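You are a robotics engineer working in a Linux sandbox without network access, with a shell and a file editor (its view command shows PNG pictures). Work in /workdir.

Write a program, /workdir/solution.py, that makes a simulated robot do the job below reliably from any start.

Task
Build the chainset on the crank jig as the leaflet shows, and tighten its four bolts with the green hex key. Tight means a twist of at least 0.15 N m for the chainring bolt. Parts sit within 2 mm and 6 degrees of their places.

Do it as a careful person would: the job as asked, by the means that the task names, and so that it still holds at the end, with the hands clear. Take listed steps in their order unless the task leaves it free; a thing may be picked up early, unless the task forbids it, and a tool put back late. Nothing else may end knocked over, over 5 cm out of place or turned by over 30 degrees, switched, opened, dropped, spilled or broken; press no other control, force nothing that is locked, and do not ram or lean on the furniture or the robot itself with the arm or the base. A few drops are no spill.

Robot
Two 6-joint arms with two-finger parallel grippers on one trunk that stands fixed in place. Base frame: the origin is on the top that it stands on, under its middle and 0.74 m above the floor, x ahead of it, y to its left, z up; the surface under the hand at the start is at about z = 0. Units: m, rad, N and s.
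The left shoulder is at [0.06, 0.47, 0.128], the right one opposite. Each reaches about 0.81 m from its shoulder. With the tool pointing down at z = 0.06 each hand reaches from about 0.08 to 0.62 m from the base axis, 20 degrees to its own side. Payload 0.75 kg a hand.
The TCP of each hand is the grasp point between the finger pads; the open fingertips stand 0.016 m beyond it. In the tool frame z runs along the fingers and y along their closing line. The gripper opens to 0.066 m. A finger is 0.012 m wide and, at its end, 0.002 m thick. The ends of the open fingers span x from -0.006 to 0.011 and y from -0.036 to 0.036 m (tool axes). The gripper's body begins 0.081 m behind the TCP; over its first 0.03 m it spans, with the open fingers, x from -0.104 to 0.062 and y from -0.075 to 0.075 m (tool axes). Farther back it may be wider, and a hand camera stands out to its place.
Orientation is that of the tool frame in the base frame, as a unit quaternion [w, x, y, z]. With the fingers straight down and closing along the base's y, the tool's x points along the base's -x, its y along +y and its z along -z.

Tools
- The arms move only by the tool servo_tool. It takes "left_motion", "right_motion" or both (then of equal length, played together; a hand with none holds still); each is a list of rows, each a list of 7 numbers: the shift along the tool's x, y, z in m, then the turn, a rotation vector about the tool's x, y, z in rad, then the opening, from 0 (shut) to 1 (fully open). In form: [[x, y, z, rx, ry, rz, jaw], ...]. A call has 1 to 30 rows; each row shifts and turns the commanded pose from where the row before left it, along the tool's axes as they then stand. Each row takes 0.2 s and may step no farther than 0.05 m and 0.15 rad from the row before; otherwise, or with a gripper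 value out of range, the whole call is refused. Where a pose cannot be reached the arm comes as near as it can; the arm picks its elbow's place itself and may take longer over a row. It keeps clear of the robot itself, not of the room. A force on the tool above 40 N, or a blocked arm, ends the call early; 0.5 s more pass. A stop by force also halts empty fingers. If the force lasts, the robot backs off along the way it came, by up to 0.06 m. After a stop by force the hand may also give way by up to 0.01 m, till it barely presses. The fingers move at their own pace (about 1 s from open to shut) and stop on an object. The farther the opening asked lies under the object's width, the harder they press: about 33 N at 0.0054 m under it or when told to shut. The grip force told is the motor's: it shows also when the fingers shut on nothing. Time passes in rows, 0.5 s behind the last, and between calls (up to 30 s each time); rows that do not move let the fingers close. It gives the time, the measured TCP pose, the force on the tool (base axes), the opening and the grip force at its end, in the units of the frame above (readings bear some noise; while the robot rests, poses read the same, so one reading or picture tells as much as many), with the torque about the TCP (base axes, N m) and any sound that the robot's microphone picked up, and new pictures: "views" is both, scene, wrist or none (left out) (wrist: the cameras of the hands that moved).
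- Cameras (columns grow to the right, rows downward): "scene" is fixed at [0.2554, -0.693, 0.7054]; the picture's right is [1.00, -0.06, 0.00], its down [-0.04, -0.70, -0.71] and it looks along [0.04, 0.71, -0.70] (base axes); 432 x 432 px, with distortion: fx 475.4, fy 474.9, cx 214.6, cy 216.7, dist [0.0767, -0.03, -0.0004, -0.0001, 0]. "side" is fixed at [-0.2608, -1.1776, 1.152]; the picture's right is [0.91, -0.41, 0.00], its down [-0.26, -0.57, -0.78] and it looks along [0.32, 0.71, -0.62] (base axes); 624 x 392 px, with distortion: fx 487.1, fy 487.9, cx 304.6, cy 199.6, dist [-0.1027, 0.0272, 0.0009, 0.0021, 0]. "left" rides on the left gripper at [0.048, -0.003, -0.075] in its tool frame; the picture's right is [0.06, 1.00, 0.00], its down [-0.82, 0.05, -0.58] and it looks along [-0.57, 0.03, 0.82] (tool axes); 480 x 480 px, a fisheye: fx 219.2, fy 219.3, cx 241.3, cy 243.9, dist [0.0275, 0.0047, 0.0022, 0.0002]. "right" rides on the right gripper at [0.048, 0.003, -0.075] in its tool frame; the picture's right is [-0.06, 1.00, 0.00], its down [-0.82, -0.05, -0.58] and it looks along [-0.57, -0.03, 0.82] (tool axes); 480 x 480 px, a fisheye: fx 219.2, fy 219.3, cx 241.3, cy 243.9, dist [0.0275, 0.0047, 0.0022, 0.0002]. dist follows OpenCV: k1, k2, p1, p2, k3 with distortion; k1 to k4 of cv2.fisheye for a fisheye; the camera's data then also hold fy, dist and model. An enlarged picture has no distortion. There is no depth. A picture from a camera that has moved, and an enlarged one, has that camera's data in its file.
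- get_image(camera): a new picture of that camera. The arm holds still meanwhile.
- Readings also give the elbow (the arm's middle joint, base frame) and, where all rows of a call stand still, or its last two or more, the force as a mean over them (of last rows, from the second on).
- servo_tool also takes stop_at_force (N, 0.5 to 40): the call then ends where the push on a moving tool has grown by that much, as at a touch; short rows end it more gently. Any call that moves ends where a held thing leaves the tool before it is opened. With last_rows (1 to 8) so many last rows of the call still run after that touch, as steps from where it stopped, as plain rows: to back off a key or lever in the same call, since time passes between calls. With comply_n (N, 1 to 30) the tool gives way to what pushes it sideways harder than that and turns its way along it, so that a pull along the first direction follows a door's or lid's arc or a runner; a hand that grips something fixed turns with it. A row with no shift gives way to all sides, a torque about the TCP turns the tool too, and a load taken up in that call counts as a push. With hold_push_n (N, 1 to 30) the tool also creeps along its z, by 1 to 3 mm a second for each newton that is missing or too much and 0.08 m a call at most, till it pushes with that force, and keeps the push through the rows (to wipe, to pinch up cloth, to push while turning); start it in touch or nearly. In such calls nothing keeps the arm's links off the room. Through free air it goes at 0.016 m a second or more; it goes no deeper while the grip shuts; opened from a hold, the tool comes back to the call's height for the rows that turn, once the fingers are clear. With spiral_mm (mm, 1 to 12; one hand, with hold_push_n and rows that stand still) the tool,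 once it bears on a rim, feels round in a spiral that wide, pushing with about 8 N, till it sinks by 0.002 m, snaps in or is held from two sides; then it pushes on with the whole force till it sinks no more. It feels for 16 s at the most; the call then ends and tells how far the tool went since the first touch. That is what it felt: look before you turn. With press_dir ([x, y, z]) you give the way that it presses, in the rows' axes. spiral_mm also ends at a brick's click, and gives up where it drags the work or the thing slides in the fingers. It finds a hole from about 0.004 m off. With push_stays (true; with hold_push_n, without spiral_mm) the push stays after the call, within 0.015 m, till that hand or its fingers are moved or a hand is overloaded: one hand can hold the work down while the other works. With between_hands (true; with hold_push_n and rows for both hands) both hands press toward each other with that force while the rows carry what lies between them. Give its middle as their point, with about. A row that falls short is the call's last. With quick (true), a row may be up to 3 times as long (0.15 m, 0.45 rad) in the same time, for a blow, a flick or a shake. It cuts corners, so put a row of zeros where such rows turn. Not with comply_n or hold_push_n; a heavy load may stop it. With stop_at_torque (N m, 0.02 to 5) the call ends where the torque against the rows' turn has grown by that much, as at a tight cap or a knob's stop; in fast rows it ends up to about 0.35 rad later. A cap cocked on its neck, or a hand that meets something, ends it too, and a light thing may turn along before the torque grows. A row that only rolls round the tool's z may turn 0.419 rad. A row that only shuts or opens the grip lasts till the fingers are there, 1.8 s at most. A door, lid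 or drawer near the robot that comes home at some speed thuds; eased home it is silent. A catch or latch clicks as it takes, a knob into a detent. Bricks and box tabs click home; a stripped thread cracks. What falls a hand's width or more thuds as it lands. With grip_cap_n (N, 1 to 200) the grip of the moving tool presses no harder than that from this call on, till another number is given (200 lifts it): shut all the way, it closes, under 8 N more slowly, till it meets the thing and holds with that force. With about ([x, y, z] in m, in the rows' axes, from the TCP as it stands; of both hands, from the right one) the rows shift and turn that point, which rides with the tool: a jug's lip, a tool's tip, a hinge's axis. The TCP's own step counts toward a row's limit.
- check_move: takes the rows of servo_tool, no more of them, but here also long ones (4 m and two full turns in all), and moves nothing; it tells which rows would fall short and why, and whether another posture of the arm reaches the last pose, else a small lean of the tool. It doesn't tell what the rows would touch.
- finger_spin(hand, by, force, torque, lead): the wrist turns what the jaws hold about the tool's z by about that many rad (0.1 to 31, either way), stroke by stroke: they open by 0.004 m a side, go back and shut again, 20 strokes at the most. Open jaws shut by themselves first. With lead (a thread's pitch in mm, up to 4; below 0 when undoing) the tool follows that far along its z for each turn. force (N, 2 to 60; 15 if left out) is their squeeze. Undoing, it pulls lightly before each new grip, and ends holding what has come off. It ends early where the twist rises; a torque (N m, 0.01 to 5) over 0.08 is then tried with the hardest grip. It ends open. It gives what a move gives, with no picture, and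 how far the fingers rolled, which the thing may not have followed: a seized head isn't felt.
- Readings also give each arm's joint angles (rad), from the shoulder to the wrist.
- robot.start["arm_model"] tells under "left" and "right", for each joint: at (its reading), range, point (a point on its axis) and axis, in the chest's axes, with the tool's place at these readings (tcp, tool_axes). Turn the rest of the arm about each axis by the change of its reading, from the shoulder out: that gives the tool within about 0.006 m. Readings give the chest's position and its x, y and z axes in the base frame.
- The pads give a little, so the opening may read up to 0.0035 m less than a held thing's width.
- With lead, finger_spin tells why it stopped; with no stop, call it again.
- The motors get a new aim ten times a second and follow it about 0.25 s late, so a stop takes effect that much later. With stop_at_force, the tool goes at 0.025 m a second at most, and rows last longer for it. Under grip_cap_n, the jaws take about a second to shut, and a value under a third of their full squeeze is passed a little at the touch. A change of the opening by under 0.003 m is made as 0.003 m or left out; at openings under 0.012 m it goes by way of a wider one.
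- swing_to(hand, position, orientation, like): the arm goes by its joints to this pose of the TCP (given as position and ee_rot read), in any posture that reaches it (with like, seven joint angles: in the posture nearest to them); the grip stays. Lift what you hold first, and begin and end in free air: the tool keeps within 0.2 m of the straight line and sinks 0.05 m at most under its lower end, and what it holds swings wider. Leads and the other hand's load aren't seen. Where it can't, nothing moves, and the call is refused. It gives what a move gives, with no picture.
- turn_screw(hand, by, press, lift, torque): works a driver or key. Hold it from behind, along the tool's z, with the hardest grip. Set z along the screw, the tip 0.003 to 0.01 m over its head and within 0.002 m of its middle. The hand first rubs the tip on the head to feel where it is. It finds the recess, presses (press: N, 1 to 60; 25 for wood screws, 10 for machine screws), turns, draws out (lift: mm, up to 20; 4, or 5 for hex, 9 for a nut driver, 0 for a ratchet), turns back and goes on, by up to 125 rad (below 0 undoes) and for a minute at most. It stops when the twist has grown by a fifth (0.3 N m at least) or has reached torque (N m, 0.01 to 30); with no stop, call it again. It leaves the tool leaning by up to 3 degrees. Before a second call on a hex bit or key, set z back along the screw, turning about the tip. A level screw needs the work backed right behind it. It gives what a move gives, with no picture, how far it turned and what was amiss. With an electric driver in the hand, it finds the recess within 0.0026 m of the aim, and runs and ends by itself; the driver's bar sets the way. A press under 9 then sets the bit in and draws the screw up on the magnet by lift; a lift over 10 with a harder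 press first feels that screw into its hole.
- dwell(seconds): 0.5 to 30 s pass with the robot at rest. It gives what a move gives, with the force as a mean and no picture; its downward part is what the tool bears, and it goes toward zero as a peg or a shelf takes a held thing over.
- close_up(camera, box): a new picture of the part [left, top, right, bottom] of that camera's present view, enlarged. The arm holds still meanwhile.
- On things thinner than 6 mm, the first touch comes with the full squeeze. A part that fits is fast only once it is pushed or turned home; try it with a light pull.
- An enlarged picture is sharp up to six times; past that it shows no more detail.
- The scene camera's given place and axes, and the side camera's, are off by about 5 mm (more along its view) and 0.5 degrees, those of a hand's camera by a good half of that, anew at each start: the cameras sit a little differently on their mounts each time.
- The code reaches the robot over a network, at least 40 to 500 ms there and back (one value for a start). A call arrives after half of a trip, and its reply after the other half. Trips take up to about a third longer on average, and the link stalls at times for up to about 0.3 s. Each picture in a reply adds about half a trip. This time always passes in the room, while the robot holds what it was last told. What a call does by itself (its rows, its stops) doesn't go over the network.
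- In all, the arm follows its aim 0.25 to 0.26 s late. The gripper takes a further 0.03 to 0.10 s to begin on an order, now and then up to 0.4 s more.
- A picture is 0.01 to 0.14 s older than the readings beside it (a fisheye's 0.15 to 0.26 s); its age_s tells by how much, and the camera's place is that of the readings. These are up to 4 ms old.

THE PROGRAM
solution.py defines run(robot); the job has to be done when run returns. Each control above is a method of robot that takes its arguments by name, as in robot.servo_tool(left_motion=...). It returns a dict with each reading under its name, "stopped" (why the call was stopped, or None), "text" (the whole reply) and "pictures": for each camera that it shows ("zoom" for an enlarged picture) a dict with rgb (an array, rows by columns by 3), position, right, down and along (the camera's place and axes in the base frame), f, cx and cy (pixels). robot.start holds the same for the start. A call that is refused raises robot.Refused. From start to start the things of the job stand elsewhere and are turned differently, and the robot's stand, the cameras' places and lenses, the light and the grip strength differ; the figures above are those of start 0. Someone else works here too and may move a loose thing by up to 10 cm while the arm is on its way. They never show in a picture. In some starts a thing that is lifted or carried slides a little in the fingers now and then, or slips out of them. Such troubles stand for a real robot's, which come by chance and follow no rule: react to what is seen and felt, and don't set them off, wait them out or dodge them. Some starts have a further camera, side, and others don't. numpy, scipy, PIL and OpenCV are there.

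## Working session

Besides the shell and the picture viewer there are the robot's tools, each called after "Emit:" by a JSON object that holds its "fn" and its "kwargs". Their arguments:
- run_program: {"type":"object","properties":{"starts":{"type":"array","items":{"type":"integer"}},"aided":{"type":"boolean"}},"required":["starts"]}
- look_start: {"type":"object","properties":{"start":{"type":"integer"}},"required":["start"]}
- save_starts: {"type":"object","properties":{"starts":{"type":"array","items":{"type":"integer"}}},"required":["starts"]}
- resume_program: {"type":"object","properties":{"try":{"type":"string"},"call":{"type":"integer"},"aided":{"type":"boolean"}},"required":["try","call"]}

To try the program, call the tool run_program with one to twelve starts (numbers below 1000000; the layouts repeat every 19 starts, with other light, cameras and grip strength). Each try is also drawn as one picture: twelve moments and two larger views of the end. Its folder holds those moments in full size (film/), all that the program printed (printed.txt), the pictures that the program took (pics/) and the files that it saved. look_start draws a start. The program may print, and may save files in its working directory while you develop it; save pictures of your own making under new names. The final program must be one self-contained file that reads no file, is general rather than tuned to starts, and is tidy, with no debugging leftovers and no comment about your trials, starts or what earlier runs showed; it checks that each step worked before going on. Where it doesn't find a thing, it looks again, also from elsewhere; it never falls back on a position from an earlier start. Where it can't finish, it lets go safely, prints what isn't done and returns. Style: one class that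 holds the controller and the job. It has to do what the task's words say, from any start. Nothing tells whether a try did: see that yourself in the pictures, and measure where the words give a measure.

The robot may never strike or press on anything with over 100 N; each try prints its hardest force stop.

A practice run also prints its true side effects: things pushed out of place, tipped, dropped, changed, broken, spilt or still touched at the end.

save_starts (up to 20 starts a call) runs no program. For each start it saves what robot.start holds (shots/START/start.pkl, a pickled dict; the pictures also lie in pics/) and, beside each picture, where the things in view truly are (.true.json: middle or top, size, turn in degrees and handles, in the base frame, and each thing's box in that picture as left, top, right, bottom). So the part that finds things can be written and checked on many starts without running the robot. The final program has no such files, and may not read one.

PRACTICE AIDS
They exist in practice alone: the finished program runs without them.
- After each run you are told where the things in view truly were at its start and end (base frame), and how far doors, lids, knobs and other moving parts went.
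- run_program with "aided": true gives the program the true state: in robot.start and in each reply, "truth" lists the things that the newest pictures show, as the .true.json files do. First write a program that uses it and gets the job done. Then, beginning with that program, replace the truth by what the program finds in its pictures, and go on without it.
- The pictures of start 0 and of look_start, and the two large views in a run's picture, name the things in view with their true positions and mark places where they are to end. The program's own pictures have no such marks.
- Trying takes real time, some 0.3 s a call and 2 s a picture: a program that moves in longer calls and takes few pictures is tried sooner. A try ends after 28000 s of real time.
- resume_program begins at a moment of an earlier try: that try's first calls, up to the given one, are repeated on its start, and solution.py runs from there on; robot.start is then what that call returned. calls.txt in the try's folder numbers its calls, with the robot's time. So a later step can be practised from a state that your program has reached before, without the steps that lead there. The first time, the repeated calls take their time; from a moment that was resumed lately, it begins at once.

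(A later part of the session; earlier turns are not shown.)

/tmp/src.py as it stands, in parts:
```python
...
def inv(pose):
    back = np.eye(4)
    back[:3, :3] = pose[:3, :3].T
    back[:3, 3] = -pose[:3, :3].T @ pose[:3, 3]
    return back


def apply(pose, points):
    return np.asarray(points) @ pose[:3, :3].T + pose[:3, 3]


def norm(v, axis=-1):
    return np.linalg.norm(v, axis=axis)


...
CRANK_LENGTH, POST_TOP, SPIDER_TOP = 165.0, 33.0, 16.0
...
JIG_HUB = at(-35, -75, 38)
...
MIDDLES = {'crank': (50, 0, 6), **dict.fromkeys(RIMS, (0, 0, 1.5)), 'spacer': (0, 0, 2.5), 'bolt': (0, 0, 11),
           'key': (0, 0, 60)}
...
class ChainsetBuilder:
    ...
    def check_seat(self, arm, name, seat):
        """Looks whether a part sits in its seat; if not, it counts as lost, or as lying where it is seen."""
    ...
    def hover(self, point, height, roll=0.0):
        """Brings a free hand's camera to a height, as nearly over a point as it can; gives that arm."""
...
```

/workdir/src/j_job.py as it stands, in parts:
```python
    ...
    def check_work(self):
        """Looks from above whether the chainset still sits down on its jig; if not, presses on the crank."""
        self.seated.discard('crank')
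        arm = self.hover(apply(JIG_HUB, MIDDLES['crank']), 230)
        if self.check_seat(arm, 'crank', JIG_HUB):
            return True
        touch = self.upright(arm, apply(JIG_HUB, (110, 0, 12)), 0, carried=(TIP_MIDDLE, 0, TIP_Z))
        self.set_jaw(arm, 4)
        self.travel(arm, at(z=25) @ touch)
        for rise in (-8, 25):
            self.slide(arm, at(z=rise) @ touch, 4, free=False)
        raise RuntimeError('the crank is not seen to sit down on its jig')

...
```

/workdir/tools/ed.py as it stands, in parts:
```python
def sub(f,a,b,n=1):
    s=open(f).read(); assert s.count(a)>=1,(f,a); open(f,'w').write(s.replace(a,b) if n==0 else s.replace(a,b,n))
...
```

```bash
cd /workdir; grep -n "def " src/[e-i]*.py | cut -c1-150; grep -n -A28 "def check_seat" src/*.py | cut -d- -f2- | cut -c1-140; grep -n -A40 "def measure" src/*.py | cut -c1-150
```

```text
src/e_core.py:46:    def __init__(self, robot):
src/e_core.py:63:    def note(self, reply):
src/e_core.py:70:    def other(self, arm):
src/e_core.py:73:    def holder(self, name):
src/e_core.py:76:    def drives_key(self, arm):
src/e_core.py:80:    def foot(self, arm):
src/e_core.py:84:    def eye(self, arm):
src/e_core.py:88:    def links(self, arm, joints):
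src/e_core.py:92:    def tool(self, arm, joints=None):
src/e_core.py:95:    def trim_to(self, arm, tool):
src/e_core.py:100:    def joints_for(self, arm, tool):
src/e_core.py:105:    def foresee(self, arm, joints):
src/e_core.py:118:    def surprise(self, sighting, error_cov):
src/e_core.py:124:    def learn(self, arm, joints, guess, prior, found, slack):
src/f_look.py:3:    def bench(self, without=()):
src/f_look.py:6:    def fixtures(self):
src/f_look.py:11:    def hands(self):
src/f_look.py:17:    def screens(self, name=None):
src/f_look.py:21:    def camera(self, arm):
src/f_look.py:24:    def blur_at(self, arm, pose):
src/f_look.py:29:    def sees(self, arm, tool, points, margin):
src/f_look.py:35:    def photo(self, arm, points, pad):
src/f_look.py:48:    def take_bearings(self, arm, view, unsure=(), bent=False):
src/f_look.py:68:    def study_fingers(self, arm):
src/f_look.py:79:    def find_board(self, pictures):
src/f_look.py:92:    def measure(self, arm, view, name, guess, spread):
src/f_look.py:99:    def identify(self, arm, view, name, point, span):
src/f_look.py:107:        def turned_round(pose):
src/f_look.py:135:    def at_hand(self, points):
src/f_look.py:141:    def in_sight(self, arm, view, points):
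src/f_look.py:149:    def suspects(self, arm, view, name, spot, heights):
src/f_look.py:163:    def search(self, names):
src/f_look.py:189:    def lose(self, name, pose):
src/f_look.py:195:    def look_at(self, arm, name, pose):
src/f_look.py:200:    def check_place(self, arm, name, spread):
src/f_look.py:213:    def check_seat(self, arm, name, seat):
src/f_look.py:226:    def measure_grip(self, arm, viewer, view):
src/f_look.py:255:    def measure_handle(self, arm, view):
src/f_look.py:263:    def check_load(self, arm, below, bent=False):
src/g_move.py:3:    def ground(self, without=()):
src/g_move.py:6:    def ease(self, arm, tool):
src/g_move.py:9:    def play(self, arm, aims, rest=1):
src/g_move.py:25:    def steer(self, arm, path, rest=1, free=True):
src/g_move.py:44:    def set_jaw(self, arm, opening):
src/g_move.py:49:    def within_reach(self, arm, tool):
src/g_move.py:60:    def line(self, arm, start, goal, pace):
src/g_move.py:65:    def slide(self, arm, goal, pace=10.0, free=True):
src/g_move.py:69:    def sink(self, arm, goal, within, tries, free=False):
src/g_move.py:78:    def twist(self, arm, by, point=(0, 0, 0)):
src/g_move.py:83:    def flank(self, arm, joints):
src/g_move.py:88:    def bulk(self, arm):
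src/g_move.py:93:    def gap(self, arm, joints):
src/g_move.py:99:    def route(self, arm, goal):
src/g_move.py:129:    def travel(self, arm, goal):
src/g_move.py:137:    def upright(self, arm, point, roll, lean=0.0, carried=(0, 0, 0)):
src/g_move.py:142:    def hover(self, point, height, roll=0.0):
src/g_move.py:163:    def stand_by(self, arm, point):
src/g_move.py:186:    def park(self, arm):
src/g_move.py:191:    def settle(self, arm, goal, point, limits, above=0.0, tries=8):
src/h_handle.py:3:    def strain(self, arm, tool, back):
src/h_handle.py:19:    def picks(self, name, ground):
src/h_handle.py:30:    def placing(self, arm, grip, width, seats, drops, ground, least=np.inf):
src/h_handle.py:43:    def plan(self, name, seats, least=np.inf):
src/h_handle.py:52:    def stopovers(self, name, seats, ground):
src/h_handle.py:80:    def pinch(self, pick):
src/h_handle.py:108:    def take(self, name, pick):
src/h_handle.py:123:    def approach(self, arm, seats, drops, above):
src/h_handle.py:142:    def thread(self, arm, mouth, depth, sway):
src/h_handle.py:160:    def fit_on(self, arm, seats):
src/h_handle.py:179:    def lay_down(self, arm, seats):
src/h_handle.py:202:    def let_go(self, arm):
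src/h_handle.py:211:    def regrip(self, arm, seats):
src/h_handle.py:218:    def advance(self, name, seats):
src/h_handle.py:242:    def back_off(self, arm):
src/h_handle.py:252:    def recover(self):
src/h_handle.py:265:    def persist(self, step, *args):
src/i_bolts.py:3:    def built(self, without):
src/i_bolts.py:8:    def clear_away(self, name):
src/i_bolts.py:18:    def check_height(self, arm, name):
src/i_bolts.py:30:    def start_bolt(self, name):
src/i_bolts.py:38:        def over_head(rise):
src/i_bolts.py:59:    def hand_over(self, giver):
src/i_bolts.py:92:    def fetch_key(self):
src/i_bolts.py:104:    def draw_key(self, name):
src/i_bolts.py:109:        def bolt_height():
src/i_bolts.py:126:    def tighten(self, name):
src/i_bolts.py:132:        def head(rise=0):
src/i_bolts.py:135:        def over_head(rise, roll=-2.3):
src/i_bolts.py:156:    def put_key_back(self):
src/f_look.py:213:    def check_seat(self, arm, name, seat):
214-        """Looks whether a part sits in its seat; if not, it counts as lost, or as lying where it is seen."""
215-        fit, self.places[name] = FITS[kind_of(name)], seat
216-        pose, score = self.measure(arm, self.look_at(arm, name, seat), name, seat, (0.6, 0.6, 2, 0.02, 0.02, 0.015))
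217-        miss = np.abs(apply(inv(seat) @ pose, fit.bores) - fit.bores)
218-        if score < fit.sure:
219-            del self.places[name]
220-        elif norm(miss[:, :2]).max() < fit.off[0] and miss[:, 2].max() < fit.off[1]:
221-            self.seated.add(name)
222-        else:
223-            self.places[name] = pose
224-        return name in self.seated
225-
226-    def measure_grip(self, arm, viewer, view):
227-        """Corrects how the held part is thought to lie in the fingers by a picture of either hand's camera."""
228-        fit, back, pads = FITS[kind_of(arm.held)], inv(self.camera(viewer)), self.tool(arm) @ PADS
229-        screens = shifted(self.bench() + shifted([finger_shade(arm.opening + 2.5)], self.tool(arm)), back)
230-        ray, doubt, trials = inv(back @ pads)[:3, 3], arm.doubt + CREEP, []
231-        fuzz = block_diag(np.outer(ray, ray), 6 * (np.eye(3) - np.outer(unit(ray), unit(ray)))) * fit.fuzz ** 2
232-        own_blur, other_blur = (self.blur_at(either, pads) * (viewer is not arm) for either in (arm, viewer))
233-        for swing, widen in [(0, 0)] + [(swing, 0.6) for swing in (0, 0.35, -0.35, 0.7, -0.7, 1.1, -1.1)]:
234-            if swing and (viewer is not arm or max(trial[0] for trial in trials) > fit.sure + 0.03):
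235-                break
236-            prior = doubt + own_blur + other_blur + 0.5 * GRIP_DOUBT + widen * SLIP + 0.05 * fuzz
237-            guess = back @ pads @ frame(turn=EY * swing) @ inv(PADS) @ arm.grip
238-            found = match(view, [piece(arm.held, guess)], screens, back @ pads, prior)
239-            trials.append((found.score - 0.05 * widen - 0.03 * abs(swing), swing, *evidence(found, prior)))
240-        score, swing, step, noise = max(trials, key=lambda trial: trial[0])
241-        if score > fit.sure - 0.04:
src/f_look.py:92:    def measure(self, arm, view, name, guess, spread):
src/f_look.py-93-        """The pose of a part near a guess, and how well the picture bears it out."""
src/f_look.py-94-        back, pivot = inv(self.camera(arm)), frame(apply(guess, MIDDLES[kind_of(name)]))
src/f_look.py-95-        prior = np.diag(np.square(spread)) + self.blur_at(arm, pivot)
src/f_look.py-96-        found = match(view, [piece(name, back @ guess)], shifted(self.screens(name), back), back @ pivot, prior)
src/f_look.py-97-        return inv(back) @ found.motion @ back @ guess, found.score
src/f_look.py-98-
src/f_look.py-99-    def identify(self, arm, view, name, point, span):
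src/f_look.py-100-        """As `measure`, for a part that rests in any way within `span` of a point."""
src/f_look.py-101-        kind, camera, heights, screens = kind_of(name), self.camera(arm), self.ground([name])[0], self.screens(name)
src/f_look.py-102-        levels, cell, spread = (2, 20, 42, 62), 2.2, (3, 3, 8, 0.08, 0.08, 0.05)
src/f_look.py-103-        if kind in ROUND:
src/f_look.py-104-            levels, areas = np.unique(height_at(heights, level_grid(point, 16, 1)), return_counts=True)
src/f_look.py-105-            levels, cell, spread = levels[(areas > 170) & (levels < 80)], 0.4, (0.4, 0.4, 0.2, 0.02, 0.02, 0.06)
src/f_look.py-106-
src/f_look.py-107-        def turned_round(pose):
src/f_look.py-108-            return name in self.places and self.places[name][:3, 2] @ pose[:3, 2] < 0.8
src/f_look.py-109-
src/f_look.py-110-        trials = []
src/f_look.py-111-        if name in self.places:
src/f_look.py-112-            trials.append(self.measure(arm, view, name, self.places[name], (span / 2.5, span / 2.5, *spread[2:]))[::-1])
src/f_look.py-113-        for level in levels:
src/f_look.py-114-            ray = camera[:3, 3] - point
src/f_look.py-115-            grid = level_grid(point + ray * (level + 5 - point[2]) / ray[2], span + 30 * cell, cell)
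src/f_look.py-116-            poses = [at(z=level, yaw=yaw * DEG) @ rest for rest, yaws in RESTS[kind] for yaw in yaws]
src/f_look.py-117-            for score, pose in sweep(view, camera, [piece(name, np.eye(4))], screens, grid, poses, 5):
src/f_look.py-118-                under = height_at(heights, circle(4.5, apply(pose, MIDDLES[kind])[:2]))
src/f_look.py-119-                if kind not in ROUND or np.mean(under == level) > 0.25:
src/f_look.py-120-                    trials.append((score, pose))
src/f_look.py-121-        found = [(None, 0.0)]
src/f_look.py-122-        for score, pose in sorted(trials, key=lambda trial: 0.1 * turned_round(trial[1]) - trial[0])[:4]:
src/f_look.py-123-            pose, fit = self.measure(arm, view, name, pose, spread)
src/f_look.py-124-            if kind == 'bolt':
src/f_look.py-125-                bare = bareness(view, inv(camera) @ pose, shifted(screens, inv(camera)))
src/f_look.py-126-                fit = (score + fit - bare) / 2 - 0.08 * (pose[2, 2] < -0.9) - 0.07 * turned_round(pose)
src/f_look.py-127-            elif kind == 'spacer':
src/f_look.py-128-                fit *= np.clip(2 * abs(pose[:3, 2] @ unit((camera - pose)[:3, 3])) - 0.5, 0, 1)
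src/f_look.py-129-            elif kind == 'key':
src/f_look.py-130-                fit *= is_green(view, apply(inv(camera) @ pose, np.linspace((0, -25, 93), (0, 25, 93), 11)))
src/f_look.py-131-            empty = sum(norm(apply(pose, MIDDLES[kind]) - spot) < 6 for spot in self.phantoms)
src/f_look.py-132-            found.append((pose, fit - (0.1 * bool(empty) if kind == 'bolt' else 0.25 * empty)))
--
src/f_look.py:226:    def measure_grip(self, arm, viewer, view):
src/f_look.py-227-        """Corrects how the held part is thought to lie in the fingers by a picture of either hand's camera."""
src/f_look.py-228-        fit, back, pads = FITS[kind_of(arm.held)], inv(self.camera(viewer)), self.tool(arm) @ PADS
src/f_look.py-229-        screens = shifted(self.bench() + shifted([finger_shade(arm.opening + 2.5)], self.tool(arm)), back)
src/f_look.py-230-        ray, doubt, trials = inv(back @ pads)[:3, 3], arm.doubt + CREEP, []
src/f_look.py-231-        fuzz = block_diag(np.outer(ray, ray), 6 * (np.eye(3) - np.outer(unit(ray), unit(ray)))) * fit.fuzz ** 2
src/f_look.py-232-        own_blur, other_blur = (self.blur_at(either, pads) * (viewer is not arm) for either in (arm, viewer))
src/f_look.py-233-        for swing, widen in [(0, 0)] + [(swing, 0.6) for swing in (0, 0.35, -0.35, 0.7, -0.7, 1.1, -1.1)]:
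src/f_look.py-234-            if swing and (viewer is not arm or max(trial[0] for trial in trials) > fit.sure + 0.03):
src/f_look.py-235-                break
src/f_look.py-236-            prior = doubt + own_blur + other_blur + 0.5 * GRIP_DOUBT + widen * SLIP + 0.05 * fuzz
src/f_look.py-237-            guess = back @ pads @ frame(turn=EY * swing) @ inv(PADS) @ arm.grip
src/f_look.py-238-            found = match(view, [piece(arm.held, guess)], screens, back @ pads, prior)
src/f_look.py-239-            trials.append((found.score - 0.05 * widen - 0.03 * abs(swing), swing, *evidence(found, prior)))
src/f_look.py-240-        score, swing, step, noise = max(trials, key=lambda trial: trial[0])
src/f_look.py-241-        if score > fit.sure - 0.04:
src/f_look.py-242-            step, noise = six_of(nudge(step) @ frame(turn=EY * swing)), noise + fuzz + own_blur + other_blur
src/f_look.py-243-            if arm.held == 'key' and viewer is not arm:
src/f_look.py-244-                # Of the key's dark shaft a view from the side tells only how it lies across that view.
src/f_look.py-245-                across = np.outer(*[np.cross(EZ, unit(ray * (1, 1, 0)))] * 2)
src/f_look.py-246-                noise += block_diag(1e3 * (np.eye(3) - across), across)
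src/f_look.py-247-            doubt = doubt + SLIP * np.clip(step @ np.linalg.solve(doubt + noise, step) / 14 - 1, 0, 4)
src/f_look.py-248-            pull = np.linalg.solve(doubt + noise, step)
src/f_look.py-249-            arm.grip = PADS @ nudge(doubt @ pull) @ inv(PADS) @ arm.grip
src/f_look.py-250-            self.trim_to(arm, pads @ nudge(own_blur @ pull) @ inv(PADS))
src/f_look.py-251-            arm.doubt = doubt - doubt @ np.linalg.solve(doubt + noise, doubt)
src/f_look.py-252-        elif viewer is arm and kind_of(arm.held) not in ROUND:
src/f_look.py-253-            raise RuntimeError(f'{arm.held} is not to be seen in the fingers')
src/f_look.py-254-
src/f_look.py:255:    def measure_handle(self, arm, view):
src/f_look.py-256-        """Corrects how far the key stands out of the fingers that hold it from above, by their own camera's picture."""
src/f_look.py-257-        back, prior = inv(self.eye(arm)), np.diag([3.2, 0.9, 3.2, 0.035, 0.08, 0.035]) ** 2
src/f_look.py-258-        screens = shifted([finger_shade(arm.opening + 2.5)], back)
src/f_look.py-259-        found = match(view, [piece('key', back @ arm.grip)], screens, back @ PADS, prior)
src/f_look.py-260-        if found.score > 0.45:
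src/f_look.py-261-            arm.grip = at(z=found.step[2] * (1 if abs(found.step[2]) > 2.5 else 0.35)) @ arm.grip
src/f_look.py-262-
src/f_look.py-263-    def check_load(self, arm, below, bent=False):
src/f_look.py-264-        """Looks at the held part and the pose below that it is to have; gives the pose that it has."""
src/f_look.py-265-        if arm.opening < 4:
src/f_look.py-266-            raise RuntimeError(f'{arm.held} has left the fingers')
src/f_look.py-267-        trim, watcher = arm.trim, self.other(arm)
src/f_look.py-268-        if self.drives_key(arm):
src/f_look.py-269-            view = self.photo(arm, below[:3, 3], 60)
src/f_look.py-270-            self.measure_handle(arm, view)
src/f_look.py-271-        else:
src/f_look.py-272-            view = self.photo(arm, np.vstack([outline(arm.held, p) for p in (self.tool(arm) @ arm.grip, below)]), 16)
src/f_look.py-273-            self.measure_grip(arm, arm, view)
src/f_look.py-274-        self.take_bearings(arm, view, bent=bent)
src/f_look.py-275-        if watcher.watching:
src/f_look.py-276-            view = self.photo(watcher, apply(self.tool(arm) @ arm.grip, [(0, 0, -12), (0, 0, 14)]), 24)
src/f_look.py-277-            tool = self.tool(arm)
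src/f_look.py-278-            if self.take_bearings(watcher, view):
src/f_look.py-279-                self.trim_to(arm, tool)
src/f_look.py-280-                self.measure_grip(arm, watcher, view)
src/f_look.py-281-        pose = self.tool(arm) @ arm.grip
src/f_look.py-282-        if bent:
src/f_look.py-283-            arm.trim = trim
src/f_look.py-284-        return pose
src/f_look.py-285-
```

```bash
cd /workdir; for d in runs/037_*; do echo $d; grep -B1 "check_seat" $d/trace.txt | grep "measure .*crank" | sed 's/.*-> //' | tr '\n' ' '; echo; done; ls runs/037_start86/pics | tail -5
```

```text
runs/037_start102
(<-35.3 -75.0 38.3 y0 t0.2> 0.69) (cpu 0.1) (<-35.0 -74.3 37.2 y-0 t1.1> 0.57) (cpu 0.1) 
runs/037_start105
(<-34.8 -74.8 38.3 y0 t0.2> 0.55) (cpu 0.1) (<-34.8 -75.1 38.6 y0 t0.7> 0.53) (cpu 0.1) 
runs/037_start76
(<-34.8 -75.0 38.7 y0 t0.4> 0.55) (cpu 0.1) (<-34.8 -75.0 37.4 y-0 t0.5> 0.60) (cpu 0.1) 
runs/037_start77
(<-35.4 -74.6 38.5 y0 t0.1> 0.56) (cpu 0.1) (<-34.8 -74.6 37.0 y-0 t0.4> 0.51) (cpu 0.1) 
runs/037_start79
(<-34.6 -74.6 38.5 y-0 t0.3> 0.61) (cpu 0.1) (<-35.4 -74.8 36.4 y-0 t0.5> 0.50) (cpu 0.1) 
runs/037_start80
(<-35.4 -75.2 38.3 y0 t0.1> 0.70) (cpu 0.2) (<-35.0 -75.0 36.7 y-0 t0.5> 0.49) (cpu 0.1) 
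runs/037_start86
(<-34.8 -74.5 38.4 y-0 t0.3> 0.51) (cpu 0.1) (<-35.0 -74.6 39.6 y-0 t2.3> 0.45) (cpu 0.1) (<-35.0 -74.5 39.9 y-0 t2.2> 0.44) (cpu 0.1) (<-35.0 -74.4 40.0 y-0 t2.4> 0.46) (cpu 0.1) (<-35.0 -74.4 40.0 y-0 t2.1> 0.45) (cpu 0.1) (<-35.0 -74.4 40.1 y-0 t2.1> 0.47) (cpu 0.1) (<-34.9 -74.4 40.0 y-0 t2.0> 0.45) (cpu 0.1) 
runs/037_start93
(<-35.1 -75.3 38.3 y0 t0.1> 0.70) (cpu 0.1) (<-34.8 -74.6 38.0 y-0 t0.8> 0.59) (cpu 0.1) 
runs/037_start94
(<-35.1 -75.0 38.5 y-0 t0.2> 0.54) (cpu 0.1) (<-34.5 -75.4 39.3 y0 t0.7> 0.54) (cpu 0.1) 
runs/037_start95
(<-35.3 -74.8 38.0 y-0 t0.1> 0.55) (cpu 0.1) (<-35.0 -74.8 36.8 y-0 t0.7> 0.64) (cpu 0.1) 
runs/037_start97
(<-34.8 -74.7 38.6 y0 t0.4> 0.48) (cpu 0.1) (<-35.3 -74.9 36.3 y-0 t0.5> 0.47) (cpu 0.1) 
runs/037_start99
(<-35.2 -75.3 38.5 y0 t0.2> 0.60) (cpu 0.1) (<-34.9 -74.8 38.2 y-0 t0.3> 0.44) (cpu 0.1) 
992_zoom.png
994_zoom.json
994_zoom.png
998_zoom.json
998_zoom.png
```

```bash
cd /workdir; cat src/b_parts.py; sed -n 1,62p src/e_core.py; cat tools/ov.py | head -30; python3 tools/ov.py 037_start86 1138
```

```text
# ---------------------------------------------------------------- the kit

POST_ANGLES = np.array([45, 135, 225, 315]) * DEG
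POSTS = polar(38.0, POST_ANGLES)
CRANK_LENGTH, POST_TOP, SPIDER_TOP = 165.0, 33.0, 16.0
BOARD_TOP, BORE = 12.0, 5.3
BOLT_HEAD, BOLT_SHANK, BOLT_RADIUS = 8.0, 10.0, 6.5
KEY_LENGTH, KEY_HANDLE = 103.0, 19.0
RIMS = {'guard': (61.8, 81.0), 'big': (59.0, 74.7), 'small': (45.5, 58.6)}
LARGE, ROUND = ('crank', *RIMS), ('spacer', 'bolt')
RIM_SPOTS = {'guard': (-20, 0, 20), 'big': (-20, 0, 20), 'small': (-90 / 7, 0, 90 / 7)}

# Places on the board: x runs along it from the guard's end, y toward the leaflet.
JIG_HUB = at(-35, -75, 38)
STANDS = {'crank': at(-75, 100, 20), 'guard': at(-265, 70, 24), 'big': at(225, 75, 24), 'small': at(-225, -96, 24)}
PEGS = [at(195 + 36 * k, -62, 20) for k in range(4)]
KEY_STAND = at(345, -10, 12)
KEY_BLOCK_TOP = 46.8
RACK = np.array([249, -125, 24])
# Heights over the crank's foot; a bolt stands at its own before it is turned, and at BOLT_HOME when it is down.
STACK = {'guard': 16.0, 'big': 23.0, 'spacer': 26.0, 'small': 31.0, 'bolt': 31.0}
BOLT_HOME, PITCH = 24.2, 1.25


def board_shape():
    rack = [oblong(181.3, 316.7, -136.7, -113.3)] + [circle(4.1, (195 + 36 * k, -125), True) for k in range(4)]
    solids = [prism([oblong(-369.4, 369.4, -159.4, 159.4)], 0, BOARD_TOP, pitch=5, fillet=1.0),
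              prism(rack, BOARD_TOP, 23.8),
              prism([oblong(-15.9, 15.9, -15.9, 15.9) + KEY_STAND[:2, 3]], BOARD_TOP, KEY_BLOCK_TOP),
              prism([oblong(-74.85, 154.85, -119.85, -30.15)], BOARD_TOP, 25.5, 'top foot', 3, fillet=0.7)]
    for name, offset, half in (('small', 24.35, 51), ('guard', 34.05, 71), ('big', 31.4, 65.7)):
        solids += [prism([oblong(-half, half, y - 2.8, y + 2.8) + STANDS[name][:2, 3]], BOARD_TOP, 23.6, pitch=3,
                         weight=0.5) for y in (-offset, offset)]
    solids += [prism([oblong(x - 4.5, x + 4.5, -24.8, 24.8) + STANDS['crank'][:2, 3]], BOARD_TOP, 19.8, pitch=3,
                     weight=0.5) for x in (40.1, 135.1)]
    for peg in PEGS:
        solids += [prism([circle(7.18, peg[:2, 3])], BOARD_TOP, 20, weight=0.5),
                   prism([circle(3.62, peg[:2, 3])], 20, 22.7, 'top side', weight=0.3)]
    for x, shoulder in ((0, 14.7), (CRANK_LENGTH, 11.75)):
        centre = JIG_HUB[:2, 3] + (x, 0)
        solids += [prism([circle(shoulder, centre)], 25.5, 37.9), prism([circle(6.85, centre)], 37.9, 49.6, pitch=1),
                   prism([circle(4.83, centre)], 49.6, 52, 'top', 1)]
    return shape(solids)


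def crank_shape():
    pedal = (CRANK_LENGTH, 0)
    solids = [prism([circle(16.6), circle(7.13, hole=True)], 0, 21.1),
              prism([circle(16.6), circle(8.13, hole=True)], 21.1, 21.8, 'top', 1),
              prism([circle(13.3, pedal), circle(7.13, pedal, True)], 0, 12.9),
              prism([mirrored([(12, 12.26), (155, 7.64)])], 1, 11, 'top foot', 3, weight=0.6),
              prism([mirrored([(12, 10.9), (155, 6.3)])], 11, 12, 'top', 3, weight=0.6)]
    for angle, post in zip(POST_ANGLES, POSTS):
        solids += [prism([turned(mirrored([(10, 10.3), (42.6, 8.05), (45.8, 4.9)]), angle)], 8.1, 15.3, 'top foot',
                         weight=0.4),
                   prism([turned(mirrored([(10, 9.4), (42.6, 7.15), (44.9, 4.9)]), angle)], 15.3, SPIDER_TOP, 'top',
                         weight=0.4),
                   prism([circle(4.98, post)], SPIDER_TOP, POST_TOP - 0.5, 'foot side', 1),
                   prism([circle(4.4, post), circle(3.4, post, True)], POST_TOP - 0.5, POST_TOP, 'top', 0.5)]
    return shape(solids)


def ring_shape(rim, inner, boss=0.0):
    solids = [prism([rim, circle(inner, hole=True, corners=120)], 0, 3, 'top foot', 2)]
    lug = mirrored([(29.5, 4.9), (33.1, 9.5), (inner + 2, 9.5)])
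    for angle, post in zip(POST_ANGLES, POSTS):
        solids.append(prism([turned(lug, angle), circle(BORE, post, True)], 0, 3, 'top foot', 0.8))
        if boss:
            solids.append(prism([circle(7.85, post), circle(BORE, post, True)], 3, 3 + boss, 'top', 0.8))
    return shape(solids)


def bolt_shape():
    top = BOLT_SHANK + BOLT_HEAD
    return shape([prism([circle(2.75)], 0, 1.3, 'foot', 0.5, weight=0.7),
                  prism([circle(3.9)], 1.3, BOLT_SHANK, 'foot side', 0.5, fillet=0.6, weight=0.3),
                  prism([circle(BOLT_RADIUS)], BOLT_SHANK, top - 4, 'foot side', 0.5),
                  prism([circle(BOLT_RADIUS), circle(4.5, hole=True)], top - 4, top, 'top side', 0.5, fillet=0.65),
                  prism([circle(5.2), circle(3.65, hole=True)], top - 4, top, 'top', 0.5)],
                 streaks=[(*spot, z) for spot in circle(BOLT_RADIUS, corners=120) for z in np.arange(11, 17.5, 0.8)])


def toothed(count, root, tip):
    along = np.array([0, 0.17, 0.27, 0.43, 0.57, 0.73, 0.83])
    rise = np.array([0, 0.13, 0.37, 1, 1, 0.37, 0.13])
    angles = (np.arange(count)[:, None] + along).ravel() * 2 * np.pi / count
    return polar(np.tile(root + rise * (tip - root), count), angles)


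SHAPES = {
    'board': board_shape(),
    'crank': crank_shape(),
    'guard': ring_shape(circle(80.96, corners=120), 61.7, boss=4),
    'big': ring_shape(toothed(36, 68.88, 75.05), 58.95),
    'small': ring_shape(toothed(28, 52.8, 58.85), 45.5),
    'spacer': shape([prism([circle(8.25), circle(BORE, hole=True)], 0.3, 4.5, 'foot side', 0.7, weight=0.4),
                     prism([circle(8.15), circle(5.8, hole=True)], 4.5, 5, 'top', 0.7)]),
    'bolt': bolt_shape(),
    'key': shape([prism([circle(3.44, corners=6)], 0, 6, 'foot side', 0.25, fillet=0.2),
                  prism([circle(3.44, corners=6)], 6, KEY_LENGTH - KEY_HANDLE, 'side'),
                  prism([rounded(-7.82, 7.82, -34.8, 34.8, 4.5)], KEY_LENGTH - KEY_HANDLE, KEY_LENGTH, fillet=4.5)]),
    'mast': shape([prism([circle(60)], 0, 75, ''), prism([circle(38)], 75, 600, '')]),
    'foot': shape([prism([circle(radius)], 0, top, '') for radius, top in ((105, 25), (75, 80), (55, 170))]),
}
THREAD = np.array([(*spot, z) for spot in circle(3.9, corners=24) for z in np.arange(1.5, 9, 0.5)])
MIDDLES = {'crank': (50, 0, 6), **dict.fromkeys(RIMS, (0, 0, 1.5)), 'spacer': (0, 0, 2.5), 'bolt': (0, 0, 11),
           'key': (0, 0, 60)}
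# How each part can rest on a level surface, and the yaws (in degrees) that tell its looks apart.
RESTS = {'crank': [(at(-50), range(0, 360, 4))],
         **dict.fromkeys(RIMS, [(at(), range(0, 90, 5))]),
         'spacer': [(frame((0, 0, 8.25 * np.sin(tilt * DEG)), EY * tilt * DEG), range(0, 360, 15 if tilt else 360))
                    for tilt in (0, 30, 60, 90)],
         'bolt': [(frame((-11, 0, BOLT_RADIUS), EY * np.pi / 2), range(0, 360, 10)),
                  (frame((-10.4, 0, 2.8), EY * 71 * DEG), range(0, 360, 10)), (frame(18 * EZ, EX * np.pi), [0])],
         'key': [(frame((-60, 0, 3.2), EY * 87 * DEG), range(0, 360, 4))]}


def kind_of(name):
    return name.rstrip('0123456789')


def seats_of(kind, post=None):
    """The poses, alike by the part's symmetry, in which it belongs, each with a cost."""
    if kind not in STACK:
        return [(JIG_HUB if kind == 'crank' else KEY_STAND, 0)]
    if post is None:
        return [(JIG_HUB @ at(z=STACK[kind], yaw=k * np.pi / 2), 3 * bool(k)) for k in range(4)]
    return [(JIG_HUB @ at(*POSTS[post], STACK[kind], yaw * DEG), 0) for yaw in range(0, 360, 10)]


def holds(kind, pose):
    """Where a part at this pose can be pinched: point, closing direction, width, depths of the tips, and cost."""
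    if kind in ROUND:
        upright = abs(pose[2, 2]) > 0.93
        ways = [polar(1, a * DEG) for a in range(0, 180, 15)] if upright else [np.cross(EZ, pose[:3, 2])]
        if kind == 'spacer':
            return [(apply(pose, MIDDLES[kind]), way, 16.5, (3.3, 2.3), 0) for way in ways]
        if upright:
            return [(apply(pose, (0, 0, BOLT_SHANK + 4)), way, 13, (5, 3.5), 0) for way in ways]
        across = [(apply(pose, (0, 0, BOLT_SHANK + up)), apply(at(yaw=skew * DEG), ways[0]), 13, (5, 3.5), cost)
                  for up, skew, cost in ((4, 0, 0), (0.5, 0, 1.2), (4, 24, 2.5), (4, -24, 2.5))]
        return across + [(apply(pose, (0, 0, 9)) + aside * unit(ways[0]), pose[:3, 2], 18, (4, 2), 1.5 + abs(aside) / 4)
                         for aside in (0, 2.5, -2.5)]
    if kind == 'crank':
        found = [((x, 0, 6), EY, 22.5, (8, 5.5), abs(x - 56) / 30) for x in (56, 70, 85)]
    else:
        inner, outer = RIMS[kind]
        found = [((*polar((inner + outer) / 2, a * DEG), 1.5), (*polar(1, a * DEG), 0), outer - inner, (4, 2), 0.6)
                 for a in np.ravel(np.arange(0, 360, 90)[:, None] + RIM_SPOTS[kind])]
        if kind != 'small':
            found += [((*polar(45, a), 1.5), (*polar(1, a + np.pi / 2), 0), 19, (4, 2), 0) for a in POST_ANGLES]
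    return [(apply(pose, point), pose[:3, :3] @ closing, *rest) for point, closing, *rest in found]


def grip_of(kind, pose, tool):
    """A part's pose in the tool's frame once the fingers have squared it up.

    A round part is taken as turned with its x axis away from the wrist.
    """
    grip = inv(tool) @ pose
    if kind == 'spacer' and grip[2, 2] > 0:
        grip = grip @ frame(5 * EZ, EX * np.pi)
    if kind == 'bolt' and abs(grip[1, 2]) < 0.7:
        head = apply(grip, (0, 0, BOLT_SHANK + 4))
        grip = frame(head, np.cross(grip[:3, 2], unit(grip[:3, 2] * (1, 0, 1)))) @ frame(-head) @ grip
    if kind in ROUND:
        grip = grip @ at(yaw=bearing(inv(grip)[:2, :3] @ (0.1, 0, 1)))
    return grip


# ---------------------------------------------------------------- the robot's ways

# How far a joint lands from where it is sent.
SCATTER = np.array([1.2, 3.0, 2.5, 2.2, 2.5, 2.2]) * 1e-3
# Likely errors: of the board's place, then for each arm of its foot, its joint readings and its camera's mount.
ARM_ERRORS = np.r_[1.5, 1.5, 2, [0.004] * 3, 0.012, 0.02, 0.025, 0.04, 0.045, 0.045, [3] * 3, [0.006] * 3]
ERRORS = np.r_[9, 9, 3, 0.003, 0.003, 0.014, ARM_ERRORS, ARM_ERRORS]
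# The board lies loose, and a touch may shove it.
SHOVE = np.diag(np.r_[4, 4, 0, 0, 0, 0.012, np.zeros(36)] ** 2)
SLACK = np.diag(np.repeat([0.5, 0.003], 3) ** 2)
GRIP_DOUBT = np.diag([1.2, 0.7, 1.2, 0.025, 0.04, 0.025]) ** 2
CREEP = np.diag([0.3, 0.2, 0.3, 0.004, 0.01, 0.004]) ** 2
SLIP = np.diag([4, 1, 4, 0.04, 0.25, 0.04]) ** 2
SURE = 0.35
SHOULDER_ONLY = np.eye(6)[1]
PARKED = {'left': hand_pose((380, 390, 220), 0), 'right': hand_pose((340, -400, 240), 0)}

# For each kind of part: the points at which it is threaded on, how deep, from what heights it may be let fall home,
# how closely it is aimed (level, height, tilt, yaw), how far from its seat (level, height) it may seem once it is
# there, by what share a picture may err about its distance, and how much of its outline a picture has to show.
FITS = {'crank': Record(bores=[(0, 0, 0), (CRANK_LENGTH, 0, 0)], entry=13, drops=(0, 3), aim=(0.9, 2, 0.014, 0.008),
                        off=(2, 2.3), fuzz=0.006, sure=SURE),
        **{kind: Record(bores=np.c_[POSTS, np.zeros(4)], entry=POST_TOP - STACK[kind], drops=drops,
                        aim=(0.6, 1.5, 0.02, 0.008), off=(1.7, high), fuzz=0.003, sure=SURE)
           for kind, drops, high in (('guard', (0, 3, 6), 2.3), ('big', (0, 2, 4), 2.3), ('small', (0, 0.7), 1.4))},
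        'spacer': Record(bores=[(0, 0, 0)], entry=7, drops=(0, 1, 2.5), aim=(0.6, 1.5, 0.035, 0.1),
                         off=(3, 4.5), fuzz=0.012, sure=SURE),
        'bolt': Record(bores=[(0, 0, 0)], entry=2, drops=(0,), aim=(0.6, 1.5, 0.035, 0.1),
                       off=(2.5, 9), fuzz=0.07, sure=0.26),
        'key': Record(bores=[(0, 0, 0)], entry=35, drops=(0,), aim=(0.6, 1.5, 0.025, 0.1),
                      off=(4, 6), fuzz=0.012, sure=SURE)}
# The parts in the leaflet's order, each with the post that it goes on.
ORDER = [('crank', None), ('guard', None), ('big', None),
         ('spacer0', 1), ('spacer1', 2), ('spacer2', 0), ('spacer3', 3), ('small', None)]
BOLTS = {f'bolt{post}': post for post in (0, 2, 3, 1)}
# The twist (N m) to be read at a tight bolt: what is asked for, the wrist's friction, and a margin.
TIGHT = 0.48


class ChainsetBuilder:
    """Both arms, what is known of the bench (in the board's frame), and the job.

    A step that goes amiss raises RuntimeError; `persist` then clears the hands and takes it up again.
    """

    def __init__(self, robot):
        self.robot = robot
        self.arms = {}
        for k, side in enumerate(SHOULDER):
            lens, read = view_of(robot.start['pictures'][side]), read_pose(robot.start, side)
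            self.arms[side] = Record(side=side, slot=np.arange(18) + 6 + 18 * k, lens=lens, mount=inv(read) @ lens.read,
                                     command=read, jaw=FULL_OPENING, lag=np.zeros(6), trim=np.zeros(6), blur=SLACK,
                                     held=None, grip=None, doubt=GRIP_DOUBT, watching=False)
        self.note(robot.start)
        self.base = np.eye(4)
        self.errors, self.error_cov = np.zeros(len(ERRORS)), np.diag(ERRORS ** 2)
        self.sightings, self.earlier = [], (self.errors, np.diag(ERRORS ** -2.0))
        self.places = {'board': np.eye(4), **STANDS, 'key': KEY_STAND, **{f'spacer{k}': PEGS[k] for k in range(4)}}
        self.lost, self.seated, self.fumbles, self.phantoms, self.leniency = {}, set(), [], [], 0.0

    # ------------------------------------------------------------ where the hands truly are

exec(open('/workdir/tools/rep.py').read())
def things(slim,opening=20):
    out=[]
    for n,p,o in slim:
        if n=='hand': out.append(Record(name=n,shape=finger_shade(o or opening).shape,pose=p))
        elif n=='fingers': out.append(Record(name=n,shape=finger_outline(opening).shape,pose=p))
        else: out.append(piece(n,p))
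    return out
def show(L,n,scale=2,raw=False):
    l=[l for l in L if l['kind']=='close_up' and l['n']==n][0]; v=pic_view(l); side=l['kw']['camera']
    op=state(l)[1].opening
    im=cv2.resize(v.rgb,None,fx=scale,fy=scale,interpolation=cv2.INTER_CUBIC)
    im=(255*(im/max(60,np.percentile(im,99.5))).clip(0,1)**.8).astype(np.uint8)
    if not raw:
      for m,c in zip([m for m in L if m['kind']=='match' and m['n']==n],[(0,255,0),(255,255,0),(0,255,255),(255,0,255)]*9):
        im=overlay(v,shifted(things(m['pieces'],op),m['m']['motion']),things(m['screens'],op),scale,c,im)
    return label(im,f"{n} {side} {l['by'][6:]}")
if __name__=='__main__':
    L=load(sys.argv[1]); ns=sys.argv[2:]; sc=1.5 if len(ns)<=4 else 1
    ims=[show(L,int(n.rstrip('r')),sc,n.endswith('r')) for n in ns]
    sheet(ims,min(len(ns),2) if len(ns)<=4 else 3 if len(ns) in (5,6,9) else 4)
```

View /workdir/pics/ov.png

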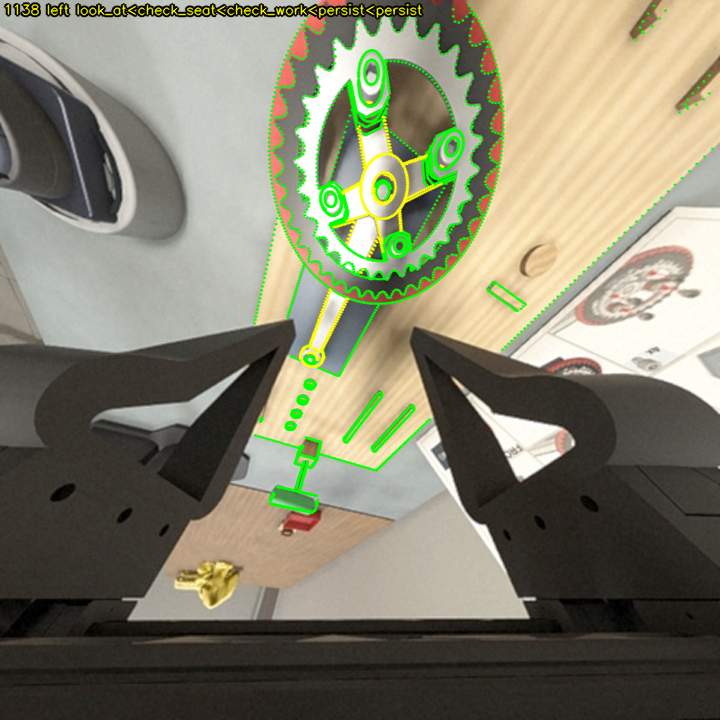

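```bash
cd /workdir; sed -n 1,66p src/f_look.py; sed -n 189,212p src/f_look.py; sed -n 137,162p src/g_move.py; sed -n 218,300p src/h_handle.py
```

```text
    # ------------------------------------------------------------ looking

    def bench(self, without=()):
        return [piece(name, pose) for name, pose in self.places.items() if name not in without]

    def fixtures(self):
        """The robot's own parts that stand on the table."""
        return [piece('mast', at(*self.base[:2, 3]))] + [piece('foot', at(*self.foot(arm)[:2, 3]))
                                                         for arm in self.arms.values()]

    def hands(self):
        """Both hands and their loads."""
        return [p for arm in self.arms.values()
                for p in shifted([finger_shade(arm.opening)] + ([piece(arm.held, arm.grip)] if arm.held else []),
                                 self.tool(arm))]

    def screens(self, name=None):
        """All that can hide the named part."""
        return [p for p in self.hands() + self.bench() if p.name != name]

    def camera(self, arm):
        return self.tool(arm) @ self.eye(arm)

    def blur_at(self, arm, pose):
        """The doubt about the camera's pose, as a covariance in another frame."""
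        carry = adjoint(inv(pose) @ self.camera(arm))
        return carry @ arm.blur @ carry.T

    def sees(self, arm, tool, points, margin):
        """Which points the hand's camera has in view, past its fingers, when the tool has this pose."""
        points = apply(inv(tool @ self.eye(arm)), points)
        hidden = hidden_by(shifted([finger_shade(arm.opening)], inv(self.eye(arm))), points)
        return (norm(project(arm.lens, points) - arm.lens.centre) < arm.lens.size[0] / 2 - margin) & ~hidden

    def photo(self, arm, points, pad):
        """A close-up, by the hand's camera, of those of the points that the fingers leave in sight."""
        points = np.atleast_2d(points)
        shown = self.sees(arm, self.tool(arm), points, 30)
        points = apply(inv(self.camera(arm)), points[shown] if shown.any() else points)
        pixels = project(arm.lens, points)
        border = arm.lens.f[0] * np.arctan(pad / norm(points).min())
        half = int(np.clip(np.ptp(pixels, axis=0).max() / 2 + border, 38, 140))
        middle = (pixels.min(0) + pixels.max(0) - arm.lens.size) / 2
        column, row = (arm.lens.size / 2 + unit(middle) * min(norm(middle), 232 - half)).astype(int).tolist()
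        reply = self.robot.close_up(camera=arm.side, box=[column - half, row - half, column + half, row + half])
        return view_of(reply['pictures']['zoom'])

    def take_bearings(self, arm, view, unsure=(), bent=False):
        """Tells from the known things in a picture where the camera is; an arm `bent` by a touch teaches nothing."""
        camera, slopes = self.camera(arm), self.foresee(arm, arm.joints)[1]
        arm.blur = 2 * (slopes @ self.error_cov @ slopes.T + SLACK * (5 if bent else 1))
        known = shifted(self.bench(unsure), inv(camera))
        screens = shifted(self.hands() + [p for p in self.bench() if p.name in unsure], inv(camera))
        found = match(view, known, screens, np.eye(4), arm.blur)
        for wide in [arm.blur + 10 * SLACK + times * slopes @ SHOVE @ slopes.T for times in (1, 16)]:
            if found.score < 0.42 and found.count > 150:
                again = match(view, known, screens, np.eye(4), wide)
                if again.score > max(found.score + 0.12, 0.34):
                    found, arm.blur = again, wide
        if found.score < 0.3 or found.count < 40:
            return False
        if not bent:
            self.learn(arm, arm.joints, camera, arm.blur, found, SLACK)
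        self.trim_to(arm, camera @ inv(found.motion) @ inv(self.eye(arm)))
        arm.blur = np.linalg.inv(np.linalg.inv(4 * found.cov) + np.linalg.inv(arm.blur))
        return True
    def lose(self, name, pose):
        """Notes that a part is no longer where it was thought to be."""
        self.places.pop(name, None)
        self.seated.discard(name)
        self.lost[name] = apply(pose, MIDDLES[kind_of(name)])

    def look_at(self, arm, name, pose):
        view = self.photo(arm, outline(name, pose), 28)
        self.take_bearings(arm, view, [name])
        return view

    def check_place(self, arm, name, spread):
        """Looks at a part where it should lie, and notes where it does."""
        guess, kind = self.places[name], kind_of(name)
        view = self.look_at(arm, name, guess)
        if kind == 'bolt' and name not in self.seated:
            pose, score = self.identify(arm, view, name, apply(guess, MIDDLES[kind]), 2.5 * spread[0])
        else:
            pose, score = self.measure(arm, view, name, guess, spread)
        if score < FITS[kind].sure:
            self.lose(name, guess)
            raise RuntimeError(f'{name} is no longer where it was')
        self.places[name] = pose

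    def upright(self, arm, point, roll, lean=0.0, carried=(0, 0, 0)):
        """The tool pointing down, rolled against the arm's plane, with one of its points at a place."""
        pose = hand_pose((0, 0, 0), bearing(point - self.foot(arm)[:3, 3]) - roll, lean)
        return frame(point - apply(pose, carried)) @ pose

    def hover(self, point, height, roll=0.0):
        """Brings a free hand's camera to a height, as nearly over a point as it can; gives that arm."""
        heights, options = self.ground()[10], []
        points = np.vstack([HAND_POINTS, finger_points(FULL_OPENING)])
        for arm, back, forth, swing in itertools.product(self.arms.values(), range(-120, 400, 30),
                                                         (0, 60, -60, 140, -140), (0, 0.7, -0.7, 1.6, -1.6)):
            outward = (point - self.foot(arm)[:3, 3]) * (1, 1, 0)
            place = np.r_[point[:2], height] - back * unit(outward) + forth * EY
            cost = np.hypot(back, forth) + 30 * abs(swing) + 0.1 * norm(self.tool(arm)[:3, 3] - place)
            options += [] if arm.held else [(cost, arm, place, swing)]
        for _, arm, place, swing in sorted(options, key=lambda option: option[0]):
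            pose = self.upright(arm, place, roll + swing, 0.1, arm.mount[:3, 3])
            if (self.strain(arm, pose, 0) < 2.5
                    and min(headroom(heights, apply(at(y=y) @ pose, points)) for y in (0, -25)) > 18):
                self.park(self.other(arm))
                arm.jaw = FULL_OPENING
                if passable(self.route(arm, pose)):
                    self.travel(arm, pose)
                    return arm
        raise RuntimeError('no hand finds a place to look from')

    def advance(self, name, seats):
        """Takes a part one step nearer to its seat, from wherever it is; true once it is seen to sit there."""
        holder, fit, seat = self.holder(name), FITS[kind_of(name)], seats[0][0]
        if holder:
            place = self.placing(holder, holder.grip, holder.opening + 1, seats, fit.drops, self.ground())
            if place.seat is not None and self.fit_on(holder, seats):
                return name in self.seated
            self.regrip(holder, seats)
        elif name not in self.places:
            middle = apply(seat, MIDDLES[kind_of(name)])
            if norm(self.lost.get(name, RACK) - middle) < fit.entry + 25:
                self.check_seat(self.hover(middle, 230), name, seat)
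            if name not in self.places and not self.search([name]):
                raise RuntimeError(f'{name} cannot be found')
        elif name in BOLTS and norm(apply(inv(seat) @ self.places[name], [(0, 0, 0), (0, 0, 18)])[:, :2]).max() < 4:
            self.places[name] = self.places[name] if name in self.seated else seat
            self.seated.add(name)
        elif name not in self.seated:
            ground = self.ground([name])
            self.take(name, self.plan(name, seats, 4 if name in BOLTS else 7)
                      or self.plan(name, [*seats, *self.stopovers(name, seats, ground)])
                      or next(iter(self.picks(name, ground)), None))
        return name in self.seated

    def back_off(self, arm):
        """Takes the hand a little way out of the work, or sideways where it is up against either arm."""
        tool, options = self.tool(arm), []
        ways = [EZ if arm.held else way_out(tool)] + [np.r_[polar(1, k * np.pi / 4), 0.3] for k in range(8)]
        for k, way in enumerate(ways):
            path = self.line(arm, tool, frame(24 * way) @ tool, 6)
            if passable(path):
                options.append((min(self.gap(arm, path[-1]), 36) - 10 * bool(k), path))
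        self.steer(arm, max(options, key=lambda option: option[0], default=(0, [None]))[1], free=False)

    def recover(self):
        """After a mishap: notes what the hands have lost, and takes them clear of the work."""
        for arm in sorted(self.arms.values(), key=lambda arm: bool(arm.held)):
            self.play(arm, [], 2)
            self.places.pop(arm.held, None)
            if arm.held and arm.opening < 4:
                self.lose(arm.held, self.tool(arm) @ arm.grip)
                arm.held = None
            if not arm.held and arm.jaw < 12:
                self.set_jaw(arm, max(arm.opening + 7, 13))
            if apart(self.tool(arm), self.base @ PARKED[arm.side], 150) > 60:
                self.back_off(arm)

    def persist(self, step, *args):
        """Repeats a step till it tells that its work is done, recovering from mishaps in between."""
        mishaps, cleared = [], 0
        for _ in range(36):
            try:
                if len(mishaps) > cleared:
                    self.recover()
                    cleared = len(mishaps)
                if step(*args):
                    return
            except RuntimeError as mishap:
                mishaps.append(str(mishap))
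                if len(mishaps) > 13 or mishaps[-6:] == [str(mishap)] * 6:
                    raise
        raise RuntimeError('it took too many tries')
```

```bash
cd /workdir; cat > /tmp/e.py <<'EOF'
exec(open('/workdir/tools/ed.py').read())
sub(F,"""        miss = np.abs(apply(inv(seat) @ pose, fit.bores) - fit.bores)
""","""        miss = apply(inv(seat) @ pose, fit.bores) - fit.bores
""")
sub(F,"""        elif norm(miss[:, :2]).max() < fit.off[0] and miss[:, 2].max() < fit.off[1]:
""","""        elif norm(miss[:, :2]).max() < fit.off[0] and max(miss[:, 2].max(), -miss[:, 2].mean()) < fit.off[1]:
""")
sub(J,"""        arm = self.hover(apply(JIG_HUB, MIDDLES['crank']), 230)
        if self.check_seat(arm, 'crank', JIG_HUB):
            return True
""","""        for along in (50, CRANK_LENGTH, 0):
            arm = self.hover(apply(JIG_HUB, (along, 0, 6)), 230)
            if self.check_seat(arm, 'crank', JIG_HUB):
                return True
""")
EOF
python3 /tmp/e.py; sed -n 30,50p src/j_job.py; cat exp.py | head -60; cat build.sh; grep -n "check_work\|CHECKPOINT" runs/037_start86/trace.txt | tail -4
```

```text
                studied += studied < 2 and self.study_fingers(arm)

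    def find_bolts(self):
        """Looks for the bolts; one that is hidden as yet is looked for again when its turn comes."""
        self.search([name for name in BOLTS if name not in self.places])
        return True

    def check_work(self):
        """Looks from above whether the chainset still sits down on its jig; if not, presses on the crank."""
        self.seated.discard('crank')
        for along in (50, CRANK_LENGTH, 0):
            arm = self.hover(apply(JIG_HUB, (along, 0, 6)), 230)
            if self.check_seat(arm, 'crank', JIG_HUB):
                return True
        touch = self.upright(arm, apply(JIG_HUB, (110, 0, 12)), 0, carried=(TIP_MIDDLE, 0, TIP_Z))
        self.set_jaw(arm, 4)
        self.travel(arm, at(z=25) @ touch)
        for rise in (-8, 25):
            self.slide(arm, at(z=rise) @ touch, 4, free=False)
        raise RuntimeError('the crank is not seen to sit down on its jig')

def body(robot):
    ChainsetBuilder(robot).build()
#!/bin/sh
# usage: build.sh exp.py  (dev build) | build.sh (final build)
cd /workdir
if [ -n "$1" ]; then cat src/[a-y]_*.py tools/log.py "$1" > solution.py; else cat src/*.py > solution.py; fi
python3 -c "import ast;ast.parse(open('/workdir/solution.py').read())"
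2774:[973 1888s] CHECKPOINT 20 tightening bolt1
2935:[1075 2054s] CHECKPOINT 21 putting the key back
3084:[1135 2200s] CHECKPOINT 22 checking the chainset
3144:[1192 2313s] CHECKPOINT 23 end
```

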